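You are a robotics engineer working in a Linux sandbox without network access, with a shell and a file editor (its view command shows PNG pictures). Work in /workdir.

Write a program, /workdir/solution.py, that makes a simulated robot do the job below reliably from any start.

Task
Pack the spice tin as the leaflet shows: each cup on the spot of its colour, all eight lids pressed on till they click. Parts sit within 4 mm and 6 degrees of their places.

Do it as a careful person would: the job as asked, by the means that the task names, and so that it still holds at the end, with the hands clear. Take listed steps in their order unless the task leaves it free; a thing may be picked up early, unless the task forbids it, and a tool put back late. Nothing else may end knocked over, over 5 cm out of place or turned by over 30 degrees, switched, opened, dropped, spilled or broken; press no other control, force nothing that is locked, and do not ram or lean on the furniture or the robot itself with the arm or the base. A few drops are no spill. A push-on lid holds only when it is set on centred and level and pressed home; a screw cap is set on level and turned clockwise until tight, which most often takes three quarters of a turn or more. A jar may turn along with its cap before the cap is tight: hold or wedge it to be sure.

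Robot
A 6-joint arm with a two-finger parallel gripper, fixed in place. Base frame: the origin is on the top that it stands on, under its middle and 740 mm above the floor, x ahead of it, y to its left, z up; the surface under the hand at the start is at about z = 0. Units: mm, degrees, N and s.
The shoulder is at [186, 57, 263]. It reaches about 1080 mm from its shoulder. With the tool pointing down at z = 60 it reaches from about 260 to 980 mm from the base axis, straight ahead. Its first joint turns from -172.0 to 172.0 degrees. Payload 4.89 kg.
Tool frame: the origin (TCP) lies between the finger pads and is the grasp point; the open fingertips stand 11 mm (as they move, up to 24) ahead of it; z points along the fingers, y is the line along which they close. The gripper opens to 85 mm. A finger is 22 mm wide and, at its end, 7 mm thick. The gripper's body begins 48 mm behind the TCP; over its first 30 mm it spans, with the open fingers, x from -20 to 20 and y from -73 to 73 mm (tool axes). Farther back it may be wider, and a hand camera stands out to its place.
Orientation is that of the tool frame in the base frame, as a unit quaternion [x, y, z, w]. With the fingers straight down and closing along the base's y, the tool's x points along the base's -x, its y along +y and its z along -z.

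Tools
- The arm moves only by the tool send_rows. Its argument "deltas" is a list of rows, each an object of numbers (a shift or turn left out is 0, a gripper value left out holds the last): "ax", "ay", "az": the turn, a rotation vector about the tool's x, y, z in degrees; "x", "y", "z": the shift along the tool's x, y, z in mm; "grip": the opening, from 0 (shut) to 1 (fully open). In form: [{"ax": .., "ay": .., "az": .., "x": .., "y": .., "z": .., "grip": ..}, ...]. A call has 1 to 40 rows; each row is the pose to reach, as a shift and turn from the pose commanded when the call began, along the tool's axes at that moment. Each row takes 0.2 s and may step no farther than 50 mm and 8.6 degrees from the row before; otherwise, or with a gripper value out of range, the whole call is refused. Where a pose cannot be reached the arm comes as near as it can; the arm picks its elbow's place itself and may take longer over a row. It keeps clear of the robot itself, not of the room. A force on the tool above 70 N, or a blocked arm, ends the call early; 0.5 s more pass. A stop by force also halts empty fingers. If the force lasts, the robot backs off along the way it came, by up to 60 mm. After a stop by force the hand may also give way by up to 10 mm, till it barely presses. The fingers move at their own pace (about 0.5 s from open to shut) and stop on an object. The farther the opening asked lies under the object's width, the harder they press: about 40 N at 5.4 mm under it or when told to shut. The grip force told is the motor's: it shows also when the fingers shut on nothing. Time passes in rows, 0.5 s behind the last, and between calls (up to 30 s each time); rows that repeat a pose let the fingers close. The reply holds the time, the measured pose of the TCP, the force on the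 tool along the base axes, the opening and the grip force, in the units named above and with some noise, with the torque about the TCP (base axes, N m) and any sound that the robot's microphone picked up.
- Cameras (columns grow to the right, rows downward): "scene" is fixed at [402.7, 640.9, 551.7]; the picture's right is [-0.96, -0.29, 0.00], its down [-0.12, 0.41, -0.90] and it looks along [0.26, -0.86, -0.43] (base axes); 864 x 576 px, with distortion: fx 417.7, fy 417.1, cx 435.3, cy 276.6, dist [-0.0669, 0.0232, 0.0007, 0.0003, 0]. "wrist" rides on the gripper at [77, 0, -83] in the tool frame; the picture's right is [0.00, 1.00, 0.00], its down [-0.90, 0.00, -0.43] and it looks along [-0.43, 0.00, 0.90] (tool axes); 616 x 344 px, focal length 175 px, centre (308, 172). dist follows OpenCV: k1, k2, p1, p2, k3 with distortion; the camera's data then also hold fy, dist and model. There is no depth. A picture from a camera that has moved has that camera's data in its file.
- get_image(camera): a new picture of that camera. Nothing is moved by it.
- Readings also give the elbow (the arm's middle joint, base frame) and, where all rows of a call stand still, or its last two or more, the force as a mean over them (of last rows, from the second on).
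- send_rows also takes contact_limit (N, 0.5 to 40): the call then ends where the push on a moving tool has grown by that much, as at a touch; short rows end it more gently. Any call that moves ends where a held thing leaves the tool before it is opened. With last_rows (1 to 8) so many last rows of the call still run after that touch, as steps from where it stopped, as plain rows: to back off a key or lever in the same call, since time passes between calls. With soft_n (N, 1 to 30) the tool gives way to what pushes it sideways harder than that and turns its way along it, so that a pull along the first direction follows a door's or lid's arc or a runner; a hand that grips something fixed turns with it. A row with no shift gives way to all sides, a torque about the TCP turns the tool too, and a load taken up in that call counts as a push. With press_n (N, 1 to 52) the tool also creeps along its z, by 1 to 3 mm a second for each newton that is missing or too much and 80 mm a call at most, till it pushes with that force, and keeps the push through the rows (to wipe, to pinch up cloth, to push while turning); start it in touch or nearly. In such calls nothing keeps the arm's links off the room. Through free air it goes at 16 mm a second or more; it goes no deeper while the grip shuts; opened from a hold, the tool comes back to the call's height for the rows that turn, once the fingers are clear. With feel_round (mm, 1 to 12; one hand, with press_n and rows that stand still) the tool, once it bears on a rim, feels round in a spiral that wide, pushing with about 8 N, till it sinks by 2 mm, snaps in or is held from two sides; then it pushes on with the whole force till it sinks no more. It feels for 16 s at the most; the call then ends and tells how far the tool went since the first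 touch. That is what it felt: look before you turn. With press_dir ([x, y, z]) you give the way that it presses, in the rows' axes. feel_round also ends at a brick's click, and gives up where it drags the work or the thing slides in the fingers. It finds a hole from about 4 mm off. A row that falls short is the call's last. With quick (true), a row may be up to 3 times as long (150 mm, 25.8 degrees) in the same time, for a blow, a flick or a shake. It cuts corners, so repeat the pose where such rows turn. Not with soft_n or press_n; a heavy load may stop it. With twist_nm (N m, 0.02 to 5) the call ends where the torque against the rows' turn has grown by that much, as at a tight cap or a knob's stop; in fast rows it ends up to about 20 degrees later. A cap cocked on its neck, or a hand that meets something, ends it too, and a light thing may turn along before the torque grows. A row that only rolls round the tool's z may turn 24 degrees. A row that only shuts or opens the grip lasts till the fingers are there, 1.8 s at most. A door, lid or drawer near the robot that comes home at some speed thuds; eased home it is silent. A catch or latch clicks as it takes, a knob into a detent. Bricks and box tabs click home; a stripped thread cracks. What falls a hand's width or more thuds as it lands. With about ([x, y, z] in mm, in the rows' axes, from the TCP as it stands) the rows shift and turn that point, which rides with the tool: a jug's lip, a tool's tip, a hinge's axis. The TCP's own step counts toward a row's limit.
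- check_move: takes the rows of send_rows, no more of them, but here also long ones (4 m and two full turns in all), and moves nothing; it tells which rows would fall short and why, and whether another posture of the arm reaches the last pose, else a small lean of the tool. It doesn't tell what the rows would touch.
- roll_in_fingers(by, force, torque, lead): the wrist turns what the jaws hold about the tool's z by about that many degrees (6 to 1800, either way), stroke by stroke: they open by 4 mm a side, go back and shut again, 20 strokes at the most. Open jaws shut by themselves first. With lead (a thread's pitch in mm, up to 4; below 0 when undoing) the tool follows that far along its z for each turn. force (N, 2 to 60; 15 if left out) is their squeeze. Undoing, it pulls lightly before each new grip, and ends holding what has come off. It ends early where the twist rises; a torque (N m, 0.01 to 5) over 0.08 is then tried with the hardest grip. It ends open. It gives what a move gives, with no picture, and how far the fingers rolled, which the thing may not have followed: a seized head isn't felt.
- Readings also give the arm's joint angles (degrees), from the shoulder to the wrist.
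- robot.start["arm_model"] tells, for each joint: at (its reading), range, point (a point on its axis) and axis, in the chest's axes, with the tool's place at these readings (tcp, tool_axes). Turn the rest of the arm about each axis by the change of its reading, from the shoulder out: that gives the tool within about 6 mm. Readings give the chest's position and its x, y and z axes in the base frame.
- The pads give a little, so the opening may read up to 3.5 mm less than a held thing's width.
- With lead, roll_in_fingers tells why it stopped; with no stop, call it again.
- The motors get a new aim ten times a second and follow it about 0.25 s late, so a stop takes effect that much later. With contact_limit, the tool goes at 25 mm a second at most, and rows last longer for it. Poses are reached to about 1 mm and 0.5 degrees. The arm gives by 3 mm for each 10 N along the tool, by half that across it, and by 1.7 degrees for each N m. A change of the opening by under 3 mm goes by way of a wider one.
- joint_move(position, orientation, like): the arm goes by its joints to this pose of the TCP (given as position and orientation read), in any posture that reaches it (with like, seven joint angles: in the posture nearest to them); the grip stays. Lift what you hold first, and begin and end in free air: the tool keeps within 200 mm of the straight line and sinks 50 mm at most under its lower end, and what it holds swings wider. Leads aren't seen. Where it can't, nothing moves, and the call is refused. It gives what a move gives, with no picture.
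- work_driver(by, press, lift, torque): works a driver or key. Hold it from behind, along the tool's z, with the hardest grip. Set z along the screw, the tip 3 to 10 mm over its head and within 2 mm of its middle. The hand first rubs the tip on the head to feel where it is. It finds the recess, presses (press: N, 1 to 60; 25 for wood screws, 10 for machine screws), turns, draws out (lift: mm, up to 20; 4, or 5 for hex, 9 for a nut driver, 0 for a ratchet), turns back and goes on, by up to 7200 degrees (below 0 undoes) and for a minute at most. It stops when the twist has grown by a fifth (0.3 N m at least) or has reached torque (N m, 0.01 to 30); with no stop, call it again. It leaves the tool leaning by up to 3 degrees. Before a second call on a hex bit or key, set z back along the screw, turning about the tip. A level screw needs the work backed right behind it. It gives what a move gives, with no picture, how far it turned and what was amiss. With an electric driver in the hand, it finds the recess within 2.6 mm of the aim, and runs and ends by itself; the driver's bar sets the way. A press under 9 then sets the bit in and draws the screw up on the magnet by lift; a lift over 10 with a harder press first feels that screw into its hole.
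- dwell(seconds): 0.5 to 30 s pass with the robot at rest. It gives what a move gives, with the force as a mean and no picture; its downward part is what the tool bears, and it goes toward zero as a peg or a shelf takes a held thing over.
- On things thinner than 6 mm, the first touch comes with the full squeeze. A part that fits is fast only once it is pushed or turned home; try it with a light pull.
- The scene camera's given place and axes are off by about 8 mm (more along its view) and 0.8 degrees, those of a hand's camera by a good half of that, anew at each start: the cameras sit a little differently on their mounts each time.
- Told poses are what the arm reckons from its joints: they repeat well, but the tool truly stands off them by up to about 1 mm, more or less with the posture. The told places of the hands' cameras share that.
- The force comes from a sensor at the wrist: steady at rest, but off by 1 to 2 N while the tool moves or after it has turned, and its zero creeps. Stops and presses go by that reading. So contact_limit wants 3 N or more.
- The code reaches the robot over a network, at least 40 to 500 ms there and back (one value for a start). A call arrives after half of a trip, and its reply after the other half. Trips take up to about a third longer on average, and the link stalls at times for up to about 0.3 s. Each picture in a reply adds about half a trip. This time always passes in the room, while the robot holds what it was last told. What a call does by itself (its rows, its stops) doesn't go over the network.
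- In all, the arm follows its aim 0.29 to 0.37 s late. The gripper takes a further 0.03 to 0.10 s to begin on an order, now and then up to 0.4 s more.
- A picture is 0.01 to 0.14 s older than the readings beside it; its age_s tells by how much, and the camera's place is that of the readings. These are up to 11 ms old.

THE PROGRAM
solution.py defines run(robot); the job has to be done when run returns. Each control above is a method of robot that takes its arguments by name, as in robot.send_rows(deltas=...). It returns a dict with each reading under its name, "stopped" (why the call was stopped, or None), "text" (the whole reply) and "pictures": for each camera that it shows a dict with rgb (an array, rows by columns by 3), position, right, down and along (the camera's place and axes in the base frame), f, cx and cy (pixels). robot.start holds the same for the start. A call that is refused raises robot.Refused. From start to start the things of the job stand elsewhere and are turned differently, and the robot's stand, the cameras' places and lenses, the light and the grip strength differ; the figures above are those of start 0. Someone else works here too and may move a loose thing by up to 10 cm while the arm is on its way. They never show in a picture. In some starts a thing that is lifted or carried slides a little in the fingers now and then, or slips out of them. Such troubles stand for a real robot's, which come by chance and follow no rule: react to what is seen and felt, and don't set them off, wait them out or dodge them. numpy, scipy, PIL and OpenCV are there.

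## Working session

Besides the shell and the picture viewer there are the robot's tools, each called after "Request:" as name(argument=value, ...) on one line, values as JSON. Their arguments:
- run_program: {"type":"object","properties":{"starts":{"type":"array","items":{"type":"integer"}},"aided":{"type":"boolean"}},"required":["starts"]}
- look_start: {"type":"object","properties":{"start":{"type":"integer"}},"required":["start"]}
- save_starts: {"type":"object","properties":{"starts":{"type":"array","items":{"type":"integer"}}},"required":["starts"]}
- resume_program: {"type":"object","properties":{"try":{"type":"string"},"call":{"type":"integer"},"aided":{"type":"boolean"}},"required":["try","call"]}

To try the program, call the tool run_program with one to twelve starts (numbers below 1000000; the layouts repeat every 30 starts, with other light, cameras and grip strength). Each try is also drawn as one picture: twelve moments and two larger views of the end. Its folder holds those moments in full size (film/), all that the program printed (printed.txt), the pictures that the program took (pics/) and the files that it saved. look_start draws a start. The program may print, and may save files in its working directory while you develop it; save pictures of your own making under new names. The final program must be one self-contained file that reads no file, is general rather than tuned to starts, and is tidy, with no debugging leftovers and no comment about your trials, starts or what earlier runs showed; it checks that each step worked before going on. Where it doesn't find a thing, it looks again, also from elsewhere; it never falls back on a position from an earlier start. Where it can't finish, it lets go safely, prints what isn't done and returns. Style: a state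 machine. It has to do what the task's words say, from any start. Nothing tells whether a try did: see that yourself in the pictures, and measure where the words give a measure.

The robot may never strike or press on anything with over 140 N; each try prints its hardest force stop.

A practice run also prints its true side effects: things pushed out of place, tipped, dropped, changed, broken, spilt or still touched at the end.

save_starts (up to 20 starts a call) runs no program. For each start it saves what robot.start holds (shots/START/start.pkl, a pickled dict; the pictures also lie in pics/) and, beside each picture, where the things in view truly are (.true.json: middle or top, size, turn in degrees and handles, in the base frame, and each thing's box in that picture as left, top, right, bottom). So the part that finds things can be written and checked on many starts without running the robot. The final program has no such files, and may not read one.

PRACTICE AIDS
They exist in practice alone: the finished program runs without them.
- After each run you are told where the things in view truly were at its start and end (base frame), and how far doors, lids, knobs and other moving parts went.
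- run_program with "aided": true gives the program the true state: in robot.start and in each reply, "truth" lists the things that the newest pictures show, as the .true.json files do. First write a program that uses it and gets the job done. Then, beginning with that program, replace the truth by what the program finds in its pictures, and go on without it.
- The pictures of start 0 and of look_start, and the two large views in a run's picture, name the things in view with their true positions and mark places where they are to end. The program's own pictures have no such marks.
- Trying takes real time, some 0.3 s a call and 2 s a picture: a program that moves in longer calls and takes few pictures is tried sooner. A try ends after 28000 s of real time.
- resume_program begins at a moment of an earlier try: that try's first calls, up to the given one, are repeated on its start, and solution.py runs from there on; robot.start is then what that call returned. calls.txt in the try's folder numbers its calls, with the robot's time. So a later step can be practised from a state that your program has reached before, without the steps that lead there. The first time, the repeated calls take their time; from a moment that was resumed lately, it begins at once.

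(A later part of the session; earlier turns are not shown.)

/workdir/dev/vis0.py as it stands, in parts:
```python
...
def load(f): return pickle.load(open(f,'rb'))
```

Request:
run_program(starts=[20011,21242,22473,23704,24935,26166])

```text
start 20011: the program ran to its end; ended at 507 s after 300 calls; force stops 0; side effects: none; picture: runs/033_start20011/film.png
truly, at the start (base frame, mm): spice tin middle [699.0, -24.0, 42.0], turned 179.0 degrees; white spice cup middle [1042.0, -97.0, 30.0], turned 179.0 degrees; yellow spice cup middle [865.0, -3.0, 30.0], turned 179.0 degrees; red spice cup middle [1047.0, 83.0, 30.0], turned 179.0 degrees; green spice cup middle [952.0, -95.0, 30.0], turned 179.0 degrees; black spice cup middle [1045.0, -7.0, 30.0], turned 179.0 degrees; blue spice cup middle [955.0, -5.0, 30.0], turned 179.0 degrees; orange spice cup middle [862.0, -93.0, 30.0], turned 179.0 degrees; small clear lid middle [973.0, 137.0, 22.0], turned 179.0 degrees; small clear lid middle [883.0, 140.0, 22.0], turned 179.0 degrees; small clear lid middle [793.0, 142.0, 22.0], turned 179.0 degrees; small clear lid middle [703.0, 144.0, 22.0], turned 179.0 degrees; small clear lid middle [613.0, 146.0, 22.0], turned 179.0 degrees; small clear lid middle [523.0, 148.0, 22.0], turned 179.0 degrees; small clear lid middle [433.0, 150.0, 22.0], turned 179.0 degrees; large window lid middle [449.0, -18.0, 31.0], turned 179.0 degrees
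truly, at the end (base frame, mm): spice tin middle [699.0, -24.0, 42.0], turned 179.0 degrees; white spice cup middle [700.0, -24.0, 34.0], turned 178.0 degrees; yellow spice cup middle [638.0, -22.0, 34.0], turned 173.0 degrees; red spice cup middle [668.0, -78.0, 34.0], turned 39.0 degrees; green spice cup middle [731.0, -79.0, 34.0], turned 179.0 degrees; black spice cup middle [763.0, -25.0, 34.0], turned -151.0 degrees; blue spice cup middle [732.0, 29.0, 34.0], turned 179.0 degrees; orange spice cup middle [671.0, 31.0, 34.0], turned 178.0 degrees; small clear lid middle [732.0, 29.0, 58.0], turned 179.0 degrees; small clear lid middle [638.0, -22.0, 58.0], turned 179.0 degrees; small clear lid middle [731.0, -79.0, 58.0], turned 179.0 degrees; small clear lid middle [700.0, -24.0, 58.0], turned 179.0 degrees; small clear lid middle [668.0, -78.0, 58.0], turned 179.0 degrees; small clear lid middle [671.0, 31.0, 58.0], turned 178.0 degrees; small clear lid middle [763.0, -25.0, 58.0], turned 179.0 degrees; large window lid middle [699.0, -24.0, 81.0], turned 179.0 degrees
The tin is packed: seven cups on their spots, and all eight lids clicked.

start 21242: the program ran to its end; ended at 558 s after 291 calls; force stops 0; side effects: none; picture: runs/033_start21242/film.png
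truly, at the start (base frame, mm): spice tin middle [700.0, -35.0, 42.0], turned -180.0 degrees; white spice cup middle [1045.0, -100.0, 30.0], turned -180.0 degrees; yellow spice cup middle [865.0, -10.0, 30.0], turned -180.0 degrees; red spice cup middle [1045.0, 80.0, 30.0], turned -180.0 degrees; green spice cup middle [955.0, -100.0, 30.0], turned -180.0 degrees; black spice cup middle [1045.0, -10.0, 30.0], turned -180.0 degrees; blue spice cup middle [955.0, -10.0, 30.0], turned -180.0 degrees; orange spice cup middle [865.0, -100.0, 30.0], turned -180.0 degrees; small clear lid middle [970.0, 133.0, 22.0], turned -180.0 degrees; small clear lid middle [880.0, 133.0, 22.0], turned -180.0 degrees; small clear lid middle [790.0, 133.0, 22.0], turned -180.0 degrees; small clear lid middle [700.0, 133.0, 22.0], turned -180.0 degrees; small clear lid middle [610.0, 133.0, 22.0], turned -180.0 degrees; small clear lid middle [520.0, 133.0, 22.0], turned -180.0 degrees; small clear lid middle [430.0, 133.0, 22.0], turned -180.0 degrees; large window lid middle [450.0, -35.0, 31.0], turned 180.0 degrees
truly, at the end (base frame, mm): spice tin middle [700.0, -35.0, 42.0], turned -180.0 degrees; white spice cup middle [701.0, -35.0, 34.0], turned 180.0 degrees; yellow spice cup middle [639.0, -35.0, 34.0], turned 180.0 degrees; red spice cup middle [669.0, -90.0, 34.0], turned 40.0 degrees; green spice cup middle [732.0, -90.0, 34.0], turned -180.0 degrees; black spice cup middle [764.0, -35.0, 34.0], turned -180.0 degrees; blue spice cup middle [732.0, 18.0, 34.0], turned -179.0 degrees; orange spice cup middle [670.0, 19.0, 34.0], turned -180.0 degrees; small clear lid middle [732.0, 18.0, 58.0], turned -180.0 degrees; small clear lid middle [639.0, -35.0, 58.0],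 turned -180.0 degrees; small clear lid middle [732.0, -90.0, 58.0], turned -180.0 degrees; small clear lid middle [701.0, -35.0, 58.0], turned 174.0 degrees; small clear lid middle [669.0, -90.0, 58.0], turned 180.0 degrees; small clear lid middle [670.0, 19.0, 58.0], turned -180.0 degrees; small clear lid middle [764.0, -35.0, 58.0], turned -180.0 degrees; large window lid middle [700.0, -35.0, 81.0], turned -180.0 degrees
The tin is packed: seven cups on their spots, and all eight lids clicked.

start 22473: the program ran to its end; ended at 615 s after 302 calls; force stops 0; side effects: none; picture: runs/033_start22473/film.png
truly, at the start (base frame, mm): spice tin middle [699.0, -28.0, 42.0], turned -178.0 degrees; white spice cup middle [1045.0, -83.0, 30.0], turned -178.0 degrees; yellow spice cup middle [863.0, 2.0, 30.0], turned -178.0 degrees; red spice cup middle [1040.0, 97.0, 30.0], turned -178.0 degrees; green spice cup middle [955.0, -85.0, 30.0], turned -178.0 degrees; black spice cup middle [1043.0, 7.0, 30.0], turned -178.0 degrees; blue spice cup middle [953.0, 5.0, 30.0], turned -178.0 degrees; orange spice cup middle [865.0, -88.0, 30.0], turned -178.0 degrees; small clear lid middle [964.0, 148.0, 22.0], turned -178.0 degrees; small clear lid middle [874.0, 145.0, 22.0], turned -178.0 degrees; small clear lid middle [784.0, 143.0, 22.0], turned -178.0 degrees; small clear lid middle [694.0, 140.0, 22.0], turned -178.0 degrees; small clear lid middle [604.0, 138.0, 22.0], turned -178.0 degrees; small clear lid middle [514.0, 135.0, 22.0], turned -178.0 degrees; small clear lid middle [424.0, 133.0, 22.0], turned -178.0 degrees; large window lid middle [449.0, -35.0, 31.0], turned -178.0 degrees
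truly, at the end (base frame, mm): spice tin middle [699.0, -28.0, 42.0], turned -178.0 degrees; white spice cup middle [700.0, -28.0, 34.0], turned -178.0 degrees; yellow spice cup middle [638.0, -30.0, 34.0], turned -179.0 degrees; red spice cup middle [670.0, -82.0, 34.0], turned 53.0 degrees; green spice cup middle [732.0, -82.0, 34.0], turned -179.0 degrees; black spice cup middle [763.0, -26.0, 34.0], turned -178.0 degrees; blue spice cup middle [729.0, 27.0, 34.0], turned -171.0 degrees; orange spice cup middle [667.0, 26.0, 34.0], turned -177.0 degrees; small clear lid middle [729.0, 27.0, 58.0], turned -178.0 degrees; small clear lid middle [638.0, -30.0, 58.0], turned -178.0 degrees; small clear lid middle [732.0, -82.0, 58.0], turned -179.0 degrees; small clear lid middle [700.0, -28.0, 58.0], turned -178.0 degrees; small clear lid middle [670.0, -82.0, 58.0], turned -178.0 degrees; small clear lid middle [667.0, 26.0, 58.0], turned -178.0 degrees; small clear lid middle [763.0, -26.0, 58.0], turned -178.0 degrees; large window lid middle [699.0, -28.0, 81.0], turned -178.0 degrees
The tin is packed: seven cups on their spots, and all eight lids clicked.

start 23704: the program ran to its end; ended at 517 s after 291 calls; force stops 0; side effects: none; picture: runs/033_start23704/film.png
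truly, at the start (base frame, mm): spice tin middle [700.0, -35.0, 42.0], turned -180.0 degrees; white spice cup middle [1045.0, -100.0, 30.0], turned -180.0 degrees; yellow spice cup middle [865.0, -10.0, 30.0], turned -180.0 degrees; red spice cup middle [1045.0, 80.0, 30.0], turned -180.0 degrees; green spice cup middle [955.0, -100.0, 30.0], turned -180.0 degrees; black spice cup middle [1045.0, -10.0, 30.0], turned -180.0 degrees; blue spice cup middle [955.0, -10.0, 30.0], turned -180.0 degrees; orange spice cup middle [865.0, -100.0, 30.0], turned -180.0 degrees; small clear lid middle [970.0, 133.0, 22.0], turned -180.0 degrees; small clear lid middle [880.0, 133.0, 22.0], turned -180.0 degrees; small clear lid middle [790.0, 133.0, 22.0], turned -180.0 degrees; small clear lid middle [700.0, 133.0, 22.0], turned -180.0 degrees; small clear lid middle [610.0, 133.0, 22.0], turned -180.0 degrees; small clear lid middle [520.0, 133.0, 22.0], turned -180.0 degrees; small clear lid middle [430.0, 133.0, 22.0], turned -180.0 degrees; large window lid middle [450.0, -35.0, 31.0], turned 180.0 degrees
truly, at the end (base frame, mm): spice tin middle [700.0, -35.0, 42.0], turned 180.0 degrees; white spice cup middle [701.0, -35.0, 34.0], turned -180.0 degrees; yellow spice cup middle [637.0, -35.0, 34.0], turned -177.0 degrees; red spice cup middle [670.0, -90.0, 34.0], turned 40.0 degrees; green spice cup middle [732.0, -90.0, 34.0], turned -180.0 degrees; black spice cup middle [764.0, -35.0, 34.0], turned -180.0 degrees; blue spice cup middle [732.0, 20.0, 34.0], turned -178.0 degrees; orange spice cup middle [670.0, 19.0, 34.0], turned -179.0 degrees; small clear lid middle [732.0, 20.0, 58.0], turned -180.0 degrees; small clear lid middle [637.0, -35.0, 58.0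], turned -180.0 degrees; small clear lid middle [732.0, -90.0, 58.0], turned 180.0 degrees; small clear lid middle [701.0, -35.0, 58.0], turned -180.0 degrees; small clear lid middle [670.0, -90.0, 58.0], turned 180.0 degrees; small clear lid middle [670.0, 19.0, 58.0], turned -180.0 degrees; small clear lid middle [764.0, -35.0, 58.0], turned -180.0 degrees; large window lid middle [700.0, -35.0, 81.0], turned 180.0 degrees
The tin is packed: seven cups on their spots, and all eight lids clicked.

start 24935: the program ran to its end; ended at 467 s after 291 calls; force stops 0; side effects: none; picture: runs/033_start24935/film.png
truly, at the start (base frame, mm): spice tin middle [703.0, -26.0, 42.0], turned -180.0 degrees; white spice cup middle [1048.0, -90.0, 30.0], turned -180.0 degrees; yellow spice cup middle [868.0, -1.0, 30.0], turned -180.0 degrees; red spice cup middle [1048.0, 90.0, 30.0], turned -180.0 degrees; green spice cup middle [958.0, -91.0, 30.0], turned -180.0 degrees; black spice cup middle [1048.0, 0.0, 30.0], turned -180.0 degrees; blue spice cup middle [958.0, -1.0, 30.0], turned -180.0 degrees; orange spice cup middle [868.0, -91.0, 30.0], turned -180.0 degrees; small clear lid middle [972.0, 143.0, 22.0], turned -180.0 degrees; small clear lid middle [882.0, 142.0, 22.0], turned -180.0 degrees; small clear lid middle [792.0, 142.0, 22.0], turned -180.0 degrees; small clear lid middle [702.0, 142.0, 22.0], turned -180.0 degrees; small clear lid middle [613.0, 142.0, 22.0], turned -180.0 degrees; small clear lid middle [523.0, 141.0, 22.0], turned -180.0 degrees; small clear lid middle [433.0, 141.0, 22.0], turned -180.0 degrees; large window lid middle [453.0, -27.0, 31.0], turned -180.0 degrees
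truly, at the end (base frame, mm): spice tin middle [703.0, -26.0, 42.0], turned -180.0 degrees; white spice cup middle [705.0, -27.0, 34.0], turned -180.0 degrees; yellow spice cup middle [642.0, -27.0, 34.0], turned -178.0 degrees; red spice cup middle [673.0, -81.0, 34.0], turned 40.0 degrees; green spice cup middle [735.0, -80.0, 34.0], turned 180.0 degrees; black spice cup middle [766.0, -26.0, 34.0], turned -180.0 degrees; blue spice cup middle [735.0, 29.0, 34.0], turned -178.0 degrees; orange spice cup middle [673.0, 28.0, 34.0], turned -179.0 degrees; small clear lid middle [735.0, 29.0, 58.0], turned -174.0 degrees; small clear lid middle [642.0, -27.0, 58.0], turned -180.0 degrees; small clear lid middle [735.0, -80.0, 58.0], turned -180.0 degrees; small clear lid middle [705.0, -27.0, 58.0], turned -180.0 degrees; small clear lid middle [673.0, -81.0, 58.0], turned -180.0 degrees; small clear lid middle [673.0, 28.0, 58.0], turned -179.0 degrees; small clear lid middle [766.0, -26.0, 58.0], turned 180.0 degrees; large window lid middle [703.0, -26.0, 81.0], turned -180.0 degrees
The tin is packed: seven cups on their spots, and all eight lids clicked.

start 26166: the program ran to its end; ended at 585 s after 291 calls; force stops 0; side effects: none; picture: runs/033_start26166/film.png
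truly, at the start (base frame, mm): spice tin middle [702.0, -17.0, 42.0], turned 179.0 degrees; white spice cup middle [1046.0, -88.0, 30.0], turned 179.0 degrees; yellow spice cup middle [867.0, 5.0, 30.0], turned 179.0 degrees; red spice cup middle [1049.0, 92.0, 30.0], turned 179.0 degrees; green spice cup middle [956.0, -86.0, 30.0], turned 179.0 degrees; black spice cup middle [1047.0, 2.0, 30.0], turned 179.0 degrees; blue spice cup middle [957.0, 4.0, 30.0], turned 179.0 degrees; orange spice cup middle [866.0, -85.0, 30.0], turned 179.0 degrees; small clear lid middle [975.0, 146.0, 22.0], turned 179.0 degrees; small clear lid middle [885.0, 148.0, 22.0], turned 179.0 degrees; small clear lid middle [795.0, 149.0, 22.0], turned 179.0 degrees; small clear lid middle [705.0, 151.0, 22.0], turned 179.0 degrees; small clear lid middle [615.0, 152.0, 22.0], turned 179.0 degrees; small clear lid middle [525.0, 153.0, 22.0], turned 179.0 degrees; small clear lid middle [435.0, 155.0, 22.0], turned 179.0 degrees; large window lid middle [452.0, -14.0, 31.0], turned 179.0 degrees
truly, at the end (base frame, mm): spice tin middle [702.0, -18.0, 42.0], turned 179.0 degrees; white spice cup middle [704.0, -18.0, 34.0], turned 179.0 degrees; yellow spice cup middle [641.0, -17.0, 34.0], turned 179.0 degrees; red spice cup middle [671.0, -71.0, 34.0], turned 50.0 degrees; green spice cup middle [734.0, -73.0, 34.0], turned 179.0 degrees; black spice cup middle [766.0, -18.0, 34.0], turned 179.0 degrees; blue spice cup middle [736.0, 36.0, 34.0], turned 179.0 degrees; orange spice cup middle [673.0, 37.0, 34.0], turned 179.0 degrees; small clear lid middle [736.0, 36.0, 58.0], turned 179.0 degrees; small clear lid middle [641.0, -17.0, 58.0], turned 179.0 degrees; small clear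 lid middle [734.0, -73.0, 58.0], turned 179.0 degrees; small clear lid middle [704.0, -18.0, 58.0], turned 179.0 degrees; small clear lid middle [671.0, -71.0, 58.0], turned 179.0 degrees; small clear lid middle [673.0, 37.0, 58.0], turned 179.0 degrees; small clear lid middle [766.0, -18.0, 58.0], turned 179.0 degrees; large window lid middle [702.0, -18.0, 81.0], turned 179.0 degrees
The tin is packed: seven cups on their spots, and all eight lids clicked.
```

Request:
run_program(starts=[27397,28628,29859,31090,32321,33552])

```text
start 27397: the program ran to its end; ended at 473 s after 290 calls; force stops 0; side effects: none; picture: runs/034_start27397/film.png
truly, at the start (base frame, mm): spice tin middle [699.0, -19.0, 42.0], turned -179.0 degrees; white spice cup middle [1045.0, -80.0, 30.0], turned -179.0 degrees; yellow spice cup middle [863.0, 8.0, 30.0], turned -179.0 degrees; red spice cup middle [1042.0, 100.0, 30.0], turned -179.0 degrees; green spice cup middle [955.0, -81.0, 30.0], turned -179.0 degrees; black spice cup middle [1043.0, 10.0, 30.0], turned -179.0 degrees; blue spice cup middle [953.0, 9.0, 30.0], turned -179.0 degrees; orange spice cup middle [865.0, -82.0, 30.0], turned -179.0 degrees; small clear lid middle [967.0, 152.0, 22.0], turned -179.0 degrees; small clear lid middle [877.0, 151.0, 22.0], turned -179.0 degrees; small clear lid middle [787.0, 150.0, 22.0], turned -179.0 degrees; small clear lid middle [697.0, 149.0, 22.0], turned -179.0 degrees; small clear lid middle [607.0, 147.0, 22.0], turned -179.0 degrees; small clear lid middle [517.0, 146.0, 22.0], turned -179.0 degrees; small clear lid middle [427.0, 145.0, 22.0], turned -179.0 degrees; large window lid middle [449.0, -23.0, 31.0], turned -179.0 degrees
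truly, at the end (base frame, mm): spice tin middle [699.0, -19.0, 42.0], turned -179.0 degrees; white spice cup middle [700.0, -19.0, 34.0], turned -179.0 degrees; yellow spice cup middle [638.0, -20.0, 34.0], turned -179.0 degrees; red spice cup middle [669.0, -75.0, 34.0], turned 52.0 degrees; green spice cup middle [731.0, -74.0, 34.0], turned -180.0 degrees; black spice cup middle [763.0, -18.0, 34.0], turned -179.0 degrees; blue spice cup middle [730.0, 35.0, 34.0], turned -178.0 degrees; orange spice cup middle [668.0, 35.0, 34.0], turned -178.0 degrees; small clear lid middle [730.0, 35.0, 58.0], turned -180.0 degrees; small clear lid middle [638.0, -20.0, 58.0], turned -180.0 degrees; small clear lid middle [731.0, -74.0, 58.0], turned -179.0 degrees; small clear lid middle [700.0, -19.0, 58.0], turned -179.0 degrees; small clear lid middle [669.0, -75.0, 58.0], turned -179.0 degrees; small clear lid middle [668.0, 35.0, 58.0], turned -179.0 degrees; small clear lid middle [763.0, -18.0, 58.0], turned -179.0 degrees; large window lid middle [699.0, -19.0, 81.0], turned -179.0 degrees
The tin is packed: seven cups on their spots, and all eight lids clicked.

start 28628: the program ran to its end; ended at 558 s after 311 calls; force stops 0; side effects: none; picture: runs/034_start28628/film.png
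truly, at the start (base frame, mm): spice tin middle [702.0, -29.0, 42.0], turned -178.0 degrees; white spice cup middle [1050.0, -79.0, 30.0], turned -178.0 degrees; yellow spice cup middle [866.0, 3.0, 30.0], turned -178.0 degrees; red spice cup middle [1042.0, 100.0, 30.0], turned -178.0 degrees; green spice cup middle [960.0, -83.0, 30.0], turned -178.0 degrees; black spice cup middle [1046.0, 10.0, 30.0], turned -178.0 degrees; blue spice cup middle [956.0, 7.0, 30.0], turned -178.0 degrees; orange spice cup middle [870.0, -87.0, 30.0], turned -178.0 degrees; small clear lid middle [965.0, 150.0, 22.0], turned -178.0 degrees; small clear lid middle [875.0, 146.0, 22.0], turned -178.0 degrees; small clear lid middle [785.0, 143.0, 22.0], turned -178.0 degrees; small clear lid middle [695.0, 139.0, 22.0], turned -178.0 degrees; small clear lid middle [605.0, 135.0, 22.0], turned -178.0 degrees; small clear lid middle [515.0, 131.0, 22.0], turned -178.0 degrees; small clear lid middle [425.0, 128.0, 22.0], turned -178.0 degrees; large window lid middle [452.0, -39.0, 31.0], turned -178.0 degrees
truly, at the end (base frame, mm): spice tin middle [702.0, -29.0, 42.0], turned -178.0 degrees; white spice cup middle [704.0, -29.0, 34.0], turned -172.0 degrees; yellow spice cup middle [641.0, -31.0, 34.0], turned -177.0 degrees; red spice cup middle [674.0, -85.0, 34.0], turned 53.0 degrees; green spice cup middle [737.0, -82.0, 34.0], turned -177.0 degrees; black spice cup middle [766.0, -26.0, 34.0], turned -174.0 degrees; blue spice cup middle [732.0, 26.0, 34.0], turned -177.0 degrees; orange spice cup middle [670.0, 24.0, 34.0], turned -176.0 degrees; small clear lid middle [732.0, 26.0, 58.0], turned -177.0 degrees; small clear lid middle [641.0, -31.0, 58.0], turned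 -178.0 degrees; small clear lid middle [737.0, -82.0, 58.0], turned -177.0 degrees; small clear lid middle [704.0, -29.0, 58.0], turned -177.0 degrees; small clear lid middle [674.0, -85.0, 58.0], turned -178.0 degrees; small clear lid middle [670.0, 24.0, 58.0], turned -177.0 degrees; small clear lid middle [766.0, -26.0, 58.0], turned -177.0 degrees; large window lid middle [702.0, -29.0, 81.0], turned -177.0 degrees
The tin is packed: seven cups on their spots, and all eight lids clicked.

start 29859: the program ran to its end; ended at 500 s after 295 calls; force stops 0; side effects: none; picture: runs/034_start29859/film.png
truly, at the start (base frame, mm): spice tin middle [697.0, -30.0, 42.0], turned -180.0 degrees; white spice cup middle [1042.0, -95.0, 30.0], turned -180.0 degrees; yellow spice cup middle [862.0, -5.0, 30.0], turned -180.0 degrees; red spice cup middle [1042.0, 85.0, 30.0], turned -180.0 degrees; green spice cup middle [952.0, -95.0, 30.0], turned -180.0 degrees; black spice cup middle [1042.0, -5.0, 30.0], turned -180.0 degrees; blue spice cup middle [952.0, -5.0, 30.0], turned -180.0 degrees; orange spice cup middle [862.0, -95.0, 30.0], turned -180.0 degrees; small clear lid middle [967.0, 138.0, 22.0], turned -180.0 degrees; small clear lid middle [877.0, 138.0, 22.0], turned -180.0 degrees; small clear lid middle [787.0, 138.0, 22.0], turned -180.0 degrees; small clear lid middle [697.0, 138.0, 22.0], turned -180.0 degrees; small clear lid middle [607.0, 138.0, 22.0], turned -180.0 degrees; small clear lid middle [517.0, 138.0, 22.0], turned -180.0 degrees; small clear lid middle [427.0, 138.0, 22.0], turned -180.0 degrees; large window lid middle [447.0, -30.0, 31.0], turned -180.0 degrees
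truly, at the end (base frame, mm): spice tin middle [697.0, -30.0, 42.0], turned -180.0 degrees; white spice cup middle [698.0, -30.0, 34.0], turned 179.0 degrees; yellow spice cup middle [635.0, -31.0, 34.0], turned -180.0 degrees; red spice cup middle [667.0, -84.0, 34.0], turned 50.0 degrees; green spice cup middle [729.0, -84.0, 34.0], turned -180.0 degrees; black spice cup middle [761.0, -30.0, 34.0], turned 180.0 degrees; blue spice cup middle [729.0, 24.0, 34.0], turned -179.0 degrees; orange spice cup middle [666.0, 23.0, 34.0], turned -179.0 degrees; small clear lid middle [729.0, 24.0, 58.0], turned -179.0 degrees; small clear lid middle [635.0, -31.0, 58.0], turned -180.0 degrees; small clear lid middle [729.0, -84.0, 58.0], turned -179.0 degrees; small clear lid middle [698.0, -30.0, 58.0], turned 180.0 degrees; small clear lid middle [667.0, -84.0, 58.0], turned -180.0 degrees; small clear lid middle [666.0, 23.0, 58.0], turned -180.0 degrees; small clear lid middle [761.0, -30.0, 58.0], turned 180.0 degrees; large window lid middle [697.0, -30.0, 81.0], turned 180.0 degrees
The tin is packed: seven cups on their spots, and all eight lids clicked.

start 31090: the program ran to its end; ended at 494 s after 301 calls; force stops 0; side effects: none; picture: runs/034_start31090/film.png
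truly, at the start (base frame, mm): spice tin middle [703.0, -28.0, 42.0], turned 178.0 degrees; white spice cup middle [1046.0, -105.0, 30.0], turned 178.0 degrees; yellow spice cup middle [869.0, -8.0, 30.0], turned 178.0 degrees; red spice cup middle [1052.0, 75.0, 30.0], turned 178.0 degrees; green spice cup middle [956.0, -101.0, 30.0], turned 178.0 degrees; black spice cup middle [1049.0, -15.0, 30.0], turned 178.0 degrees; blue spice cup middle [959.0, -11.0, 30.0], turned 178.0 degrees; orange spice cup middle [866.0, -98.0, 30.0], turned 178.0 degrees; small clear lid middle [979.0, 131.0, 22.0], turned 178.0 degrees; small clear lid middle [889.0, 134.0, 22.0], turned 178.0 degrees; small clear lid middle [799.0, 137.0, 22.0], turned 178.0 degrees; small clear lid middle [709.0, 140.0, 22.0], turned 178.0 degrees; small clear lid middle [619.0, 143.0, 22.0], turned 178.0 degrees; small clear lid middle [529.0, 146.0, 22.0], turned 178.0 degrees; small clear lid middle [439.0, 149.0, 22.0], turned 178.0 degrees; large window lid middle [454.0, -19.0, 31.0], turned 178.0 degrees
truly, at the end (base frame, mm): spice tin middle [704.0, -28.0, 42.0], turned 178.0 degrees; white spice cup middle [704.0, -29.0, 34.0], turned 178.0 degrees; yellow spice cup middle [642.0, -26.0, 34.0], turned 178.0 degrees; red spice cup middle [670.0, -82.0, 34.0], turned 38.0 degrees; green spice cup middle [733.0, -83.0, 34.0], turned 178.0 degrees; black spice cup middle [767.0, -30.0, 34.0], turned 178.0 degrees; blue spice cup middle [737.0, 26.0, 34.0], turned 179.0 degrees; orange spice cup middle [675.0, 27.0, 34.0], turned 178.0 degrees; small clear lid middle [737.0, 26.0, 58.0], turned 178.0 degrees; small clear lid middle [642.0, -26.0, 58.0], turned 178.0 degrees;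 small clear lid middle [733.0, -83.0, 58.0], turned 178.0 degrees; small clear lid middle [704.0, -29.0, 58.0], turned 178.0 degrees; small clear lid middle [670.0, -82.0, 58.0], turned 178.0 degrees; small clear lid middle [675.0, 27.0, 58.0], turned 178.0 degrees; small clear lid middle [767.0, -30.0, 58.0], turned 178.0 degrees; large window lid middle [704.0, -28.0, 81.0], turned 178.0 degrees
The tin is packed: seven cups on their spots, and all eight lids clicked.

start 32321: the program ran to its end; ended at 481 s after 291 calls; force stops 0; side effects: none; picture: runs/034_start32321/film.png
truly, at the start (base frame, mm): spice tin middle [701.0, -29.0, 42.0], turned 178.0 degrees; white spice cup middle [1044.0, -104.0, 30.0], turned 178.0 degrees; yellow spice cup middle [866.0, -9.0, 30.0], turned 178.0 degrees; red spice cup middle [1049.0, 75.0, 30.0], turned 178.0 degrees; green spice cup middle [954.0, -102.0, 30.0], turned 178.0 degrees; black spice cup middle [1046.0, -14.0, 30.0], turned 178.0 degrees; blue spice cup middle [956.0, -12.0, 30.0], turned 178.0 degrees; orange spice cup middle [864.0, -99.0, 30.0], turned 178.0 degrees; small clear lid middle [976.0, 131.0, 22.0], turned 178.0 degrees; small clear lid middle [886.0, 133.0, 22.0], turned 178.0 degrees; small clear lid middle [796.0, 136.0, 22.0], turned 178.0 degrees; small clear lid middle [706.0, 139.0, 22.0], turned 178.0 degrees; small clear lid middle [616.0, 141.0, 22.0], turned 178.0 degrees; small clear lid middle [526.0, 144.0, 22.0], turned 178.0 degrees; small clear lid middle [436.0, 147.0, 22.0], turned 178.0 degrees; large window lid middle [451.0, -22.0, 31.0], turned 178.0 degrees
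truly, at the end (base frame, mm): spice tin middle [701.0, -29.0, 42.0], turned 178.0 degrees; white spice cup middle [702.0, -30.0, 34.0], turned 178.0 degrees; yellow spice cup middle [639.0, -28.0, 34.0], turned 177.0 degrees; red spice cup middle [668.0, -83.0, 34.0], turned 38.0 degrees; green spice cup middle [731.0, -84.0, 34.0], turned 178.0 degrees; black spice cup middle [765.0, -31.0, 34.0], turned 178.0 degrees; blue spice cup middle [734.0, 25.0, 34.0], turned -180.0 degrees; orange spice cup middle [672.0, 26.0, 34.0], turned 179.0 degrees; small clear lid middle [734.0, 25.0, 58.0], turned 175.0 degrees; small clear lid middle [639.0, -28.0, 58.0], turned 178.0 degrees; small clear lid middle [731.0, -84.0, 58.0], turned 178.0 degrees; small clear lid middle [702.0, -30.0, 58.0], turned 178.0 degrees; small clear lid middle [668.0, -83.0, 58.0], turned 178.0 degrees; small clear lid middle [672.0, 26.0, 58.0], turned 178.0 degrees; small clear lid middle [765.0, -31.0, 58.0], turned 178.0 degrees; large window lid middle [701.0, -29.0, 81.0], turned 175.0 degrees
The tin is packed: seven cups on their spots, and all eight lids clicked.

start 33552: the program ran to its end; ended at 531 s after 293 calls; force stops 0; side effects: none; picture: runs/034_start33552/film.png
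truly, at the start (base frame, mm): spice tin middle [700.0, -35.0, 42.0], turned -180.0 degrees; white spice cup middle [1045.0, -100.0, 30.0], turned -180.0 degrees; yellow spice cup middle [865.0, -10.0, 30.0], turned -180.0 degrees; red spice cup middle [1045.0, 80.0, 30.0], turned -180.0 degrees; green spice cup middle [955.0, -100.0, 30.0], turned -180.0 degrees; black spice cup middle [1045.0, -10.0, 30.0], turned -180.0 degrees; blue spice cup middle [955.0, -10.0, 30.0], turned -180.0 degrees; orange spice cup middle [865.0, -100.0, 30.0], turned -180.0 degrees; small clear lid middle [970.0, 133.0, 22.0], turned -180.0 degrees; small clear lid middle [880.0, 133.0, 22.0], turned -180.0 degrees; small clear lid middle [790.0, 133.0, 22.0], turned -180.0 degrees; small clear lid middle [700.0, 133.0, 22.0], turned -180.0 degrees; small clear lid middle [610.0, 133.0, 22.0], turned -180.0 degrees; small clear lid middle [520.0, 133.0, 22.0], turned -180.0 degrees; small clear lid middle [430.0, 133.0, 22.0], turned -180.0 degrees; large window lid middle [450.0, -35.0, 31.0], turned 180.0 degrees
truly, at the end (base frame, mm): spice tin middle [700.0, -35.0, 42.0], turned 180.0 degrees; white spice cup middle [701.0, -36.0, 34.0], turned 179.0 degrees; yellow spice cup middle [638.0, -36.0, 34.0], turned -179.0 degrees; red spice cup middle [669.0, -90.0, 34.0], turned 39.0 degrees; green spice cup middle [732.0, -90.0, 34.0], turned -180.0 degrees; black spice cup middle [764.0, -36.0, 34.0], turned -180.0 degrees; blue spice cup middle [732.0, 18.0, 34.0], turned -179.0 degrees; orange spice cup middle [670.0, 19.0, 34.0], turned -179.0 degrees; small clear lid middle [732.0, 18.0, 58.0], turned -180.0 degrees; small clear lid middle [638.0, -36.0, 58.0],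 turned -180.0 degrees; small clear lid middle [732.0, -90.0, 58.0], turned -180.0 degrees; small clear lid middle [701.0, -36.0, 58.0], turned -180.0 degrees; small clear lid middle [669.0, -90.0, 58.0], turned -180.0 degrees; small clear lid middle [670.0, 19.0, 58.0], turned -180.0 degrees; small clear lid middle [764.0, -36.0, 58.0], turned 179.0 degrees; large window lid middle [700.0, -35.0, 81.0], turned 180.0 degrees
The tin is packed: seven cups on their spots, and all eight lids clicked.
```

```bash
cd /workdir; md5sum solution.py dev/old/v6_final.py; tail -8 solution.py; ls runs/034_start28628; head -12 runs/034_start28628/calls.txt | cut -c1-250; for d in runs/033_* runs/034_*; do echo $d $(wc -l < $d/calls.txt) pics $(ls $d/pics/*_wrist.png | wc -l) $(grep -ci "thud\|left the tool\|leant" $d/calls.txt $d/printed.txt | tr '\n' ' '); done
```

```text
60b4574c08a91dddad0b81bbb55fd3c3  solution.py
60b4574c08a91dddad0b81bbb55fd3c3  dev/old/v6_final.py


def step_name(kind, colour):
    return {CUP: f"the {colour} cup", LID: f"the lid of the {colour} cup", COVER: "the large lid"}[kind]


def run(robot):
    Job(robot).run()
calls.txt
film
film.png
pics
printed.txt
solution.py
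1 1.2 s send_rows
2 4.1 s send_rows
3 4.2 s get_image
4 6.2 s send_rows
5 6.3 s get_image
6 8.1 s send_rows
7 8.3 s get_image
8 10.4 s send_rows
9 10.5 s get_image
10 13.1 s send_rows
11 13.3 s get_image
12 17.3 s send_rows
runs/033_start20011 300 pics 81 runs/033_start20011/calls.txt:0 runs/033_start20011/printed.txt:0
runs/033_start21242 291 pics 77 runs/033_start21242/calls.txt:0 runs/033_start21242/printed.txt:0
runs/033_start22473 302 pics 82 runs/033_start22473/calls.txt:0 runs/033_start22473/printed.txt:0
runs/033_start23704 291 pics 77 runs/033_start23704/calls.txt:0 runs/033_start23704/printed.txt:0
runs/033_start24935 291 pics 77 runs/033_start24935/calls.txt:0 runs/033_start24935/printed.txt:0
runs/033_start26166 291 pics 77 runs/033_start26166/calls.txt:0 runs/033_start26166/printed.txt:0
runs/034_start27397 290 pics 77 runs/034_start27397/calls.txt:0 runs/034_start27397/printed.txt:0
runs/034_start28628 311 pics 82 runs/034_start28628/calls.txt:0 runs/034_start28628/printed.txt:0
runs/034_start29859 295 pics 79 runs/034_start29859/calls.txt:0 runs/034_start29859/printed.txt:0
runs/034_start31090 301 pics 81 runs/034_start31090/calls.txt:0 runs/034_start31090/printed.txt:0
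runs/034_start32321 291 pics 77 runs/034_start32321/calls.txt:0 runs/034_start32321/printed.txt:0
runs/034_start33552 293 pics 78 runs/034_start33552/calls.txt:0 runs/034_start33552/printed.txt:0
```

View /workdir/runs/034_start28628/film.png

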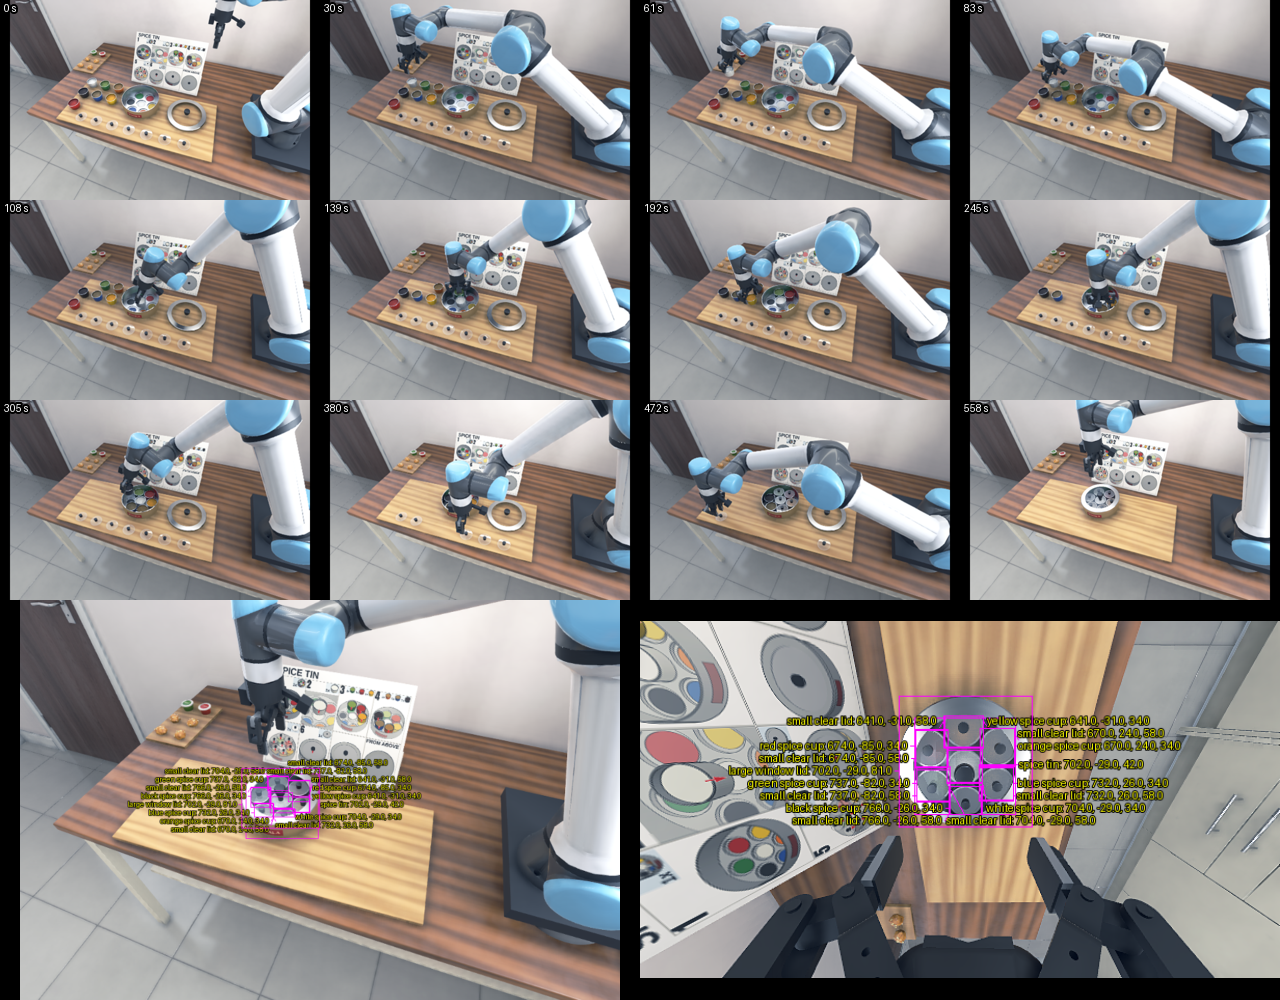

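```bash
cd /workdir; python3 - <<'EOF'
import glob,json,numpy as np
for s in ('033_start21242','033_start20011','033_start22473','034_start28628','034_start31090','034_start29859','034_start33552'):
    fs=sorted(glob.glob(f'runs/{s}/pics/*_wrist.json'))
    P=[np.array(json.load(open(f))['position']) for f in fs]
    # pictures from the search height, higher than any plain step's
    print(s,' '.join(f"{f.split('/')[-1][:3]}({p[0]:.0f},{p[1]:.0f},{p[2]:.0f})" for f,p in list(zip(fs,P))[11:] if p[2]>226)) 
EOF
```

```text
033_start21242 
033_start20011 101(789,-1,237)
033_start22473 153(878,7,237)
034_start28628 
034_start31090 105(794,-10,236)
034_start29859 029(933,83,258)
034_start33552 
```

```bash
cd /workdir; python3 - <<'EOF'
import glob,json,numpy as np
from PIL import Image, ImageDraw
for s in ('034_start28628',):
    fs=sorted(glob.glob(f'runs/{s}/pics/*_wrist.json'))
    print(s,' '.join(f"{f.split('/')[-1][:3]}({p[0]:.0f},{p[1]:.0f},{p[2]:.0f})" for f,p in [(f,json.load(open(f))['position']) for f in fs][8:26]))
rows=[]
for s,n in (('033_start20011',101),('033_start22473',153),('034_start31090',105),('034_start29859',29),('034_start28628',36)):
    fs=sorted(glob.glob(f'runs/{s}/pics/*_wrist.png')); k=min(range(len(fs)),key=lambda i:abs(int(fs[i].split('/')[-1][:3])-n))
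    row=[]
    for f in fs[k-2:k+2]:
        im=Image.open(f).convert('RGB').resize((462,258)); ImageDraw.Draw(im).text((4,4),s[9:]+' '+f.split('/')[-1][:3],fill=(255,255,0)); row.append(np.array(im))
    rows.append(np.hstack(row))
Image.fromarray(np.vstack(rows)).save('m.png')
EOF
```

```text
034_start28628 022(874,-40,275) 024(435,-19,285) 027(947,-78,161) 029(947,-78,128) 033(946,-79,99) 037(599,-28,183) 051(947,-80,201) 053(943,-79,169) 056(943,-79,135) 059(942,-80,101) 064(601,-29,191) 074(639,-28,196) 077(918,-10,197) 079(918,-10,165) 083(919,-10,128) 086(694,-9,217) 096(672,26,197) 099(937,120,168)
```

View /workdir/m.png

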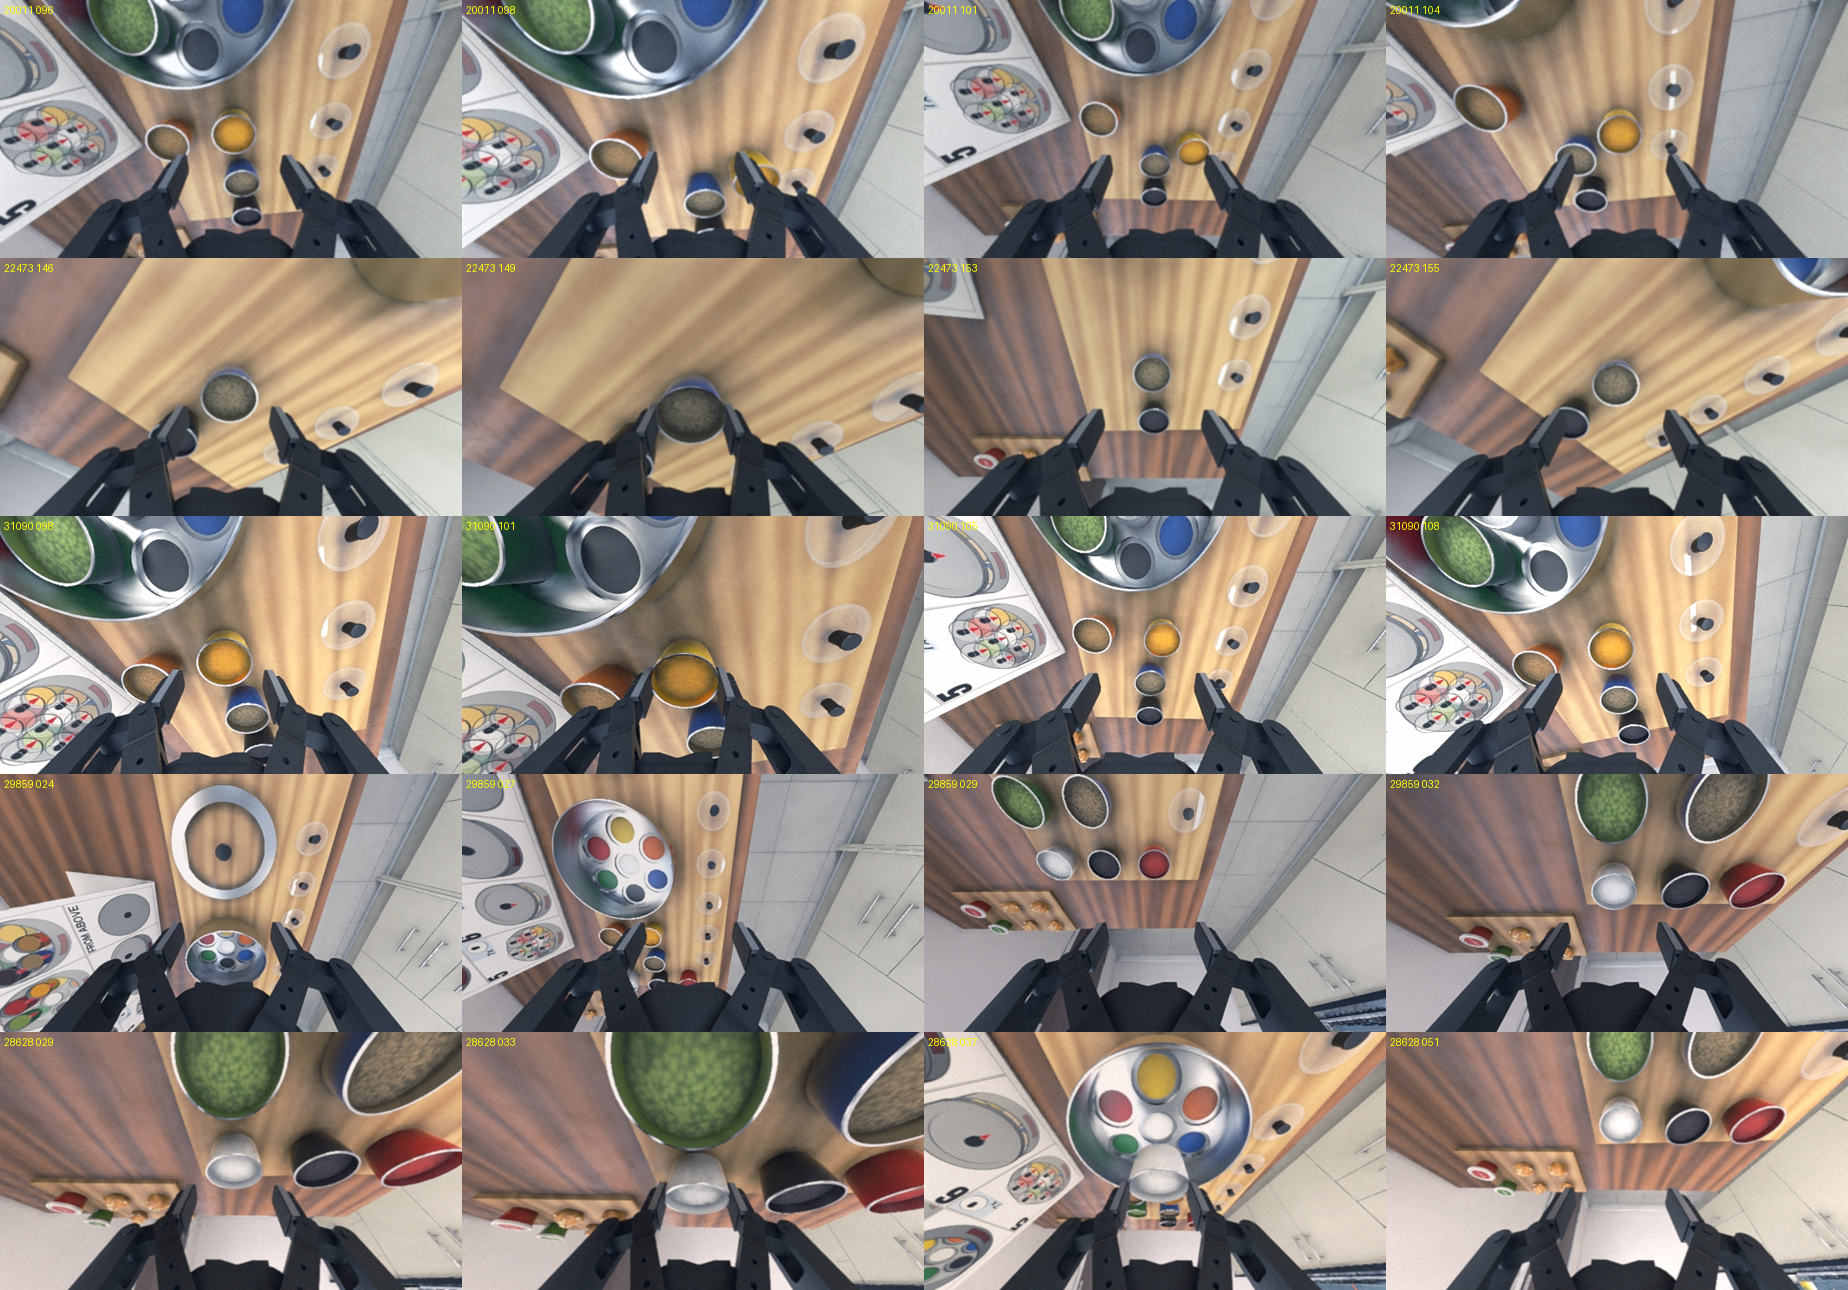

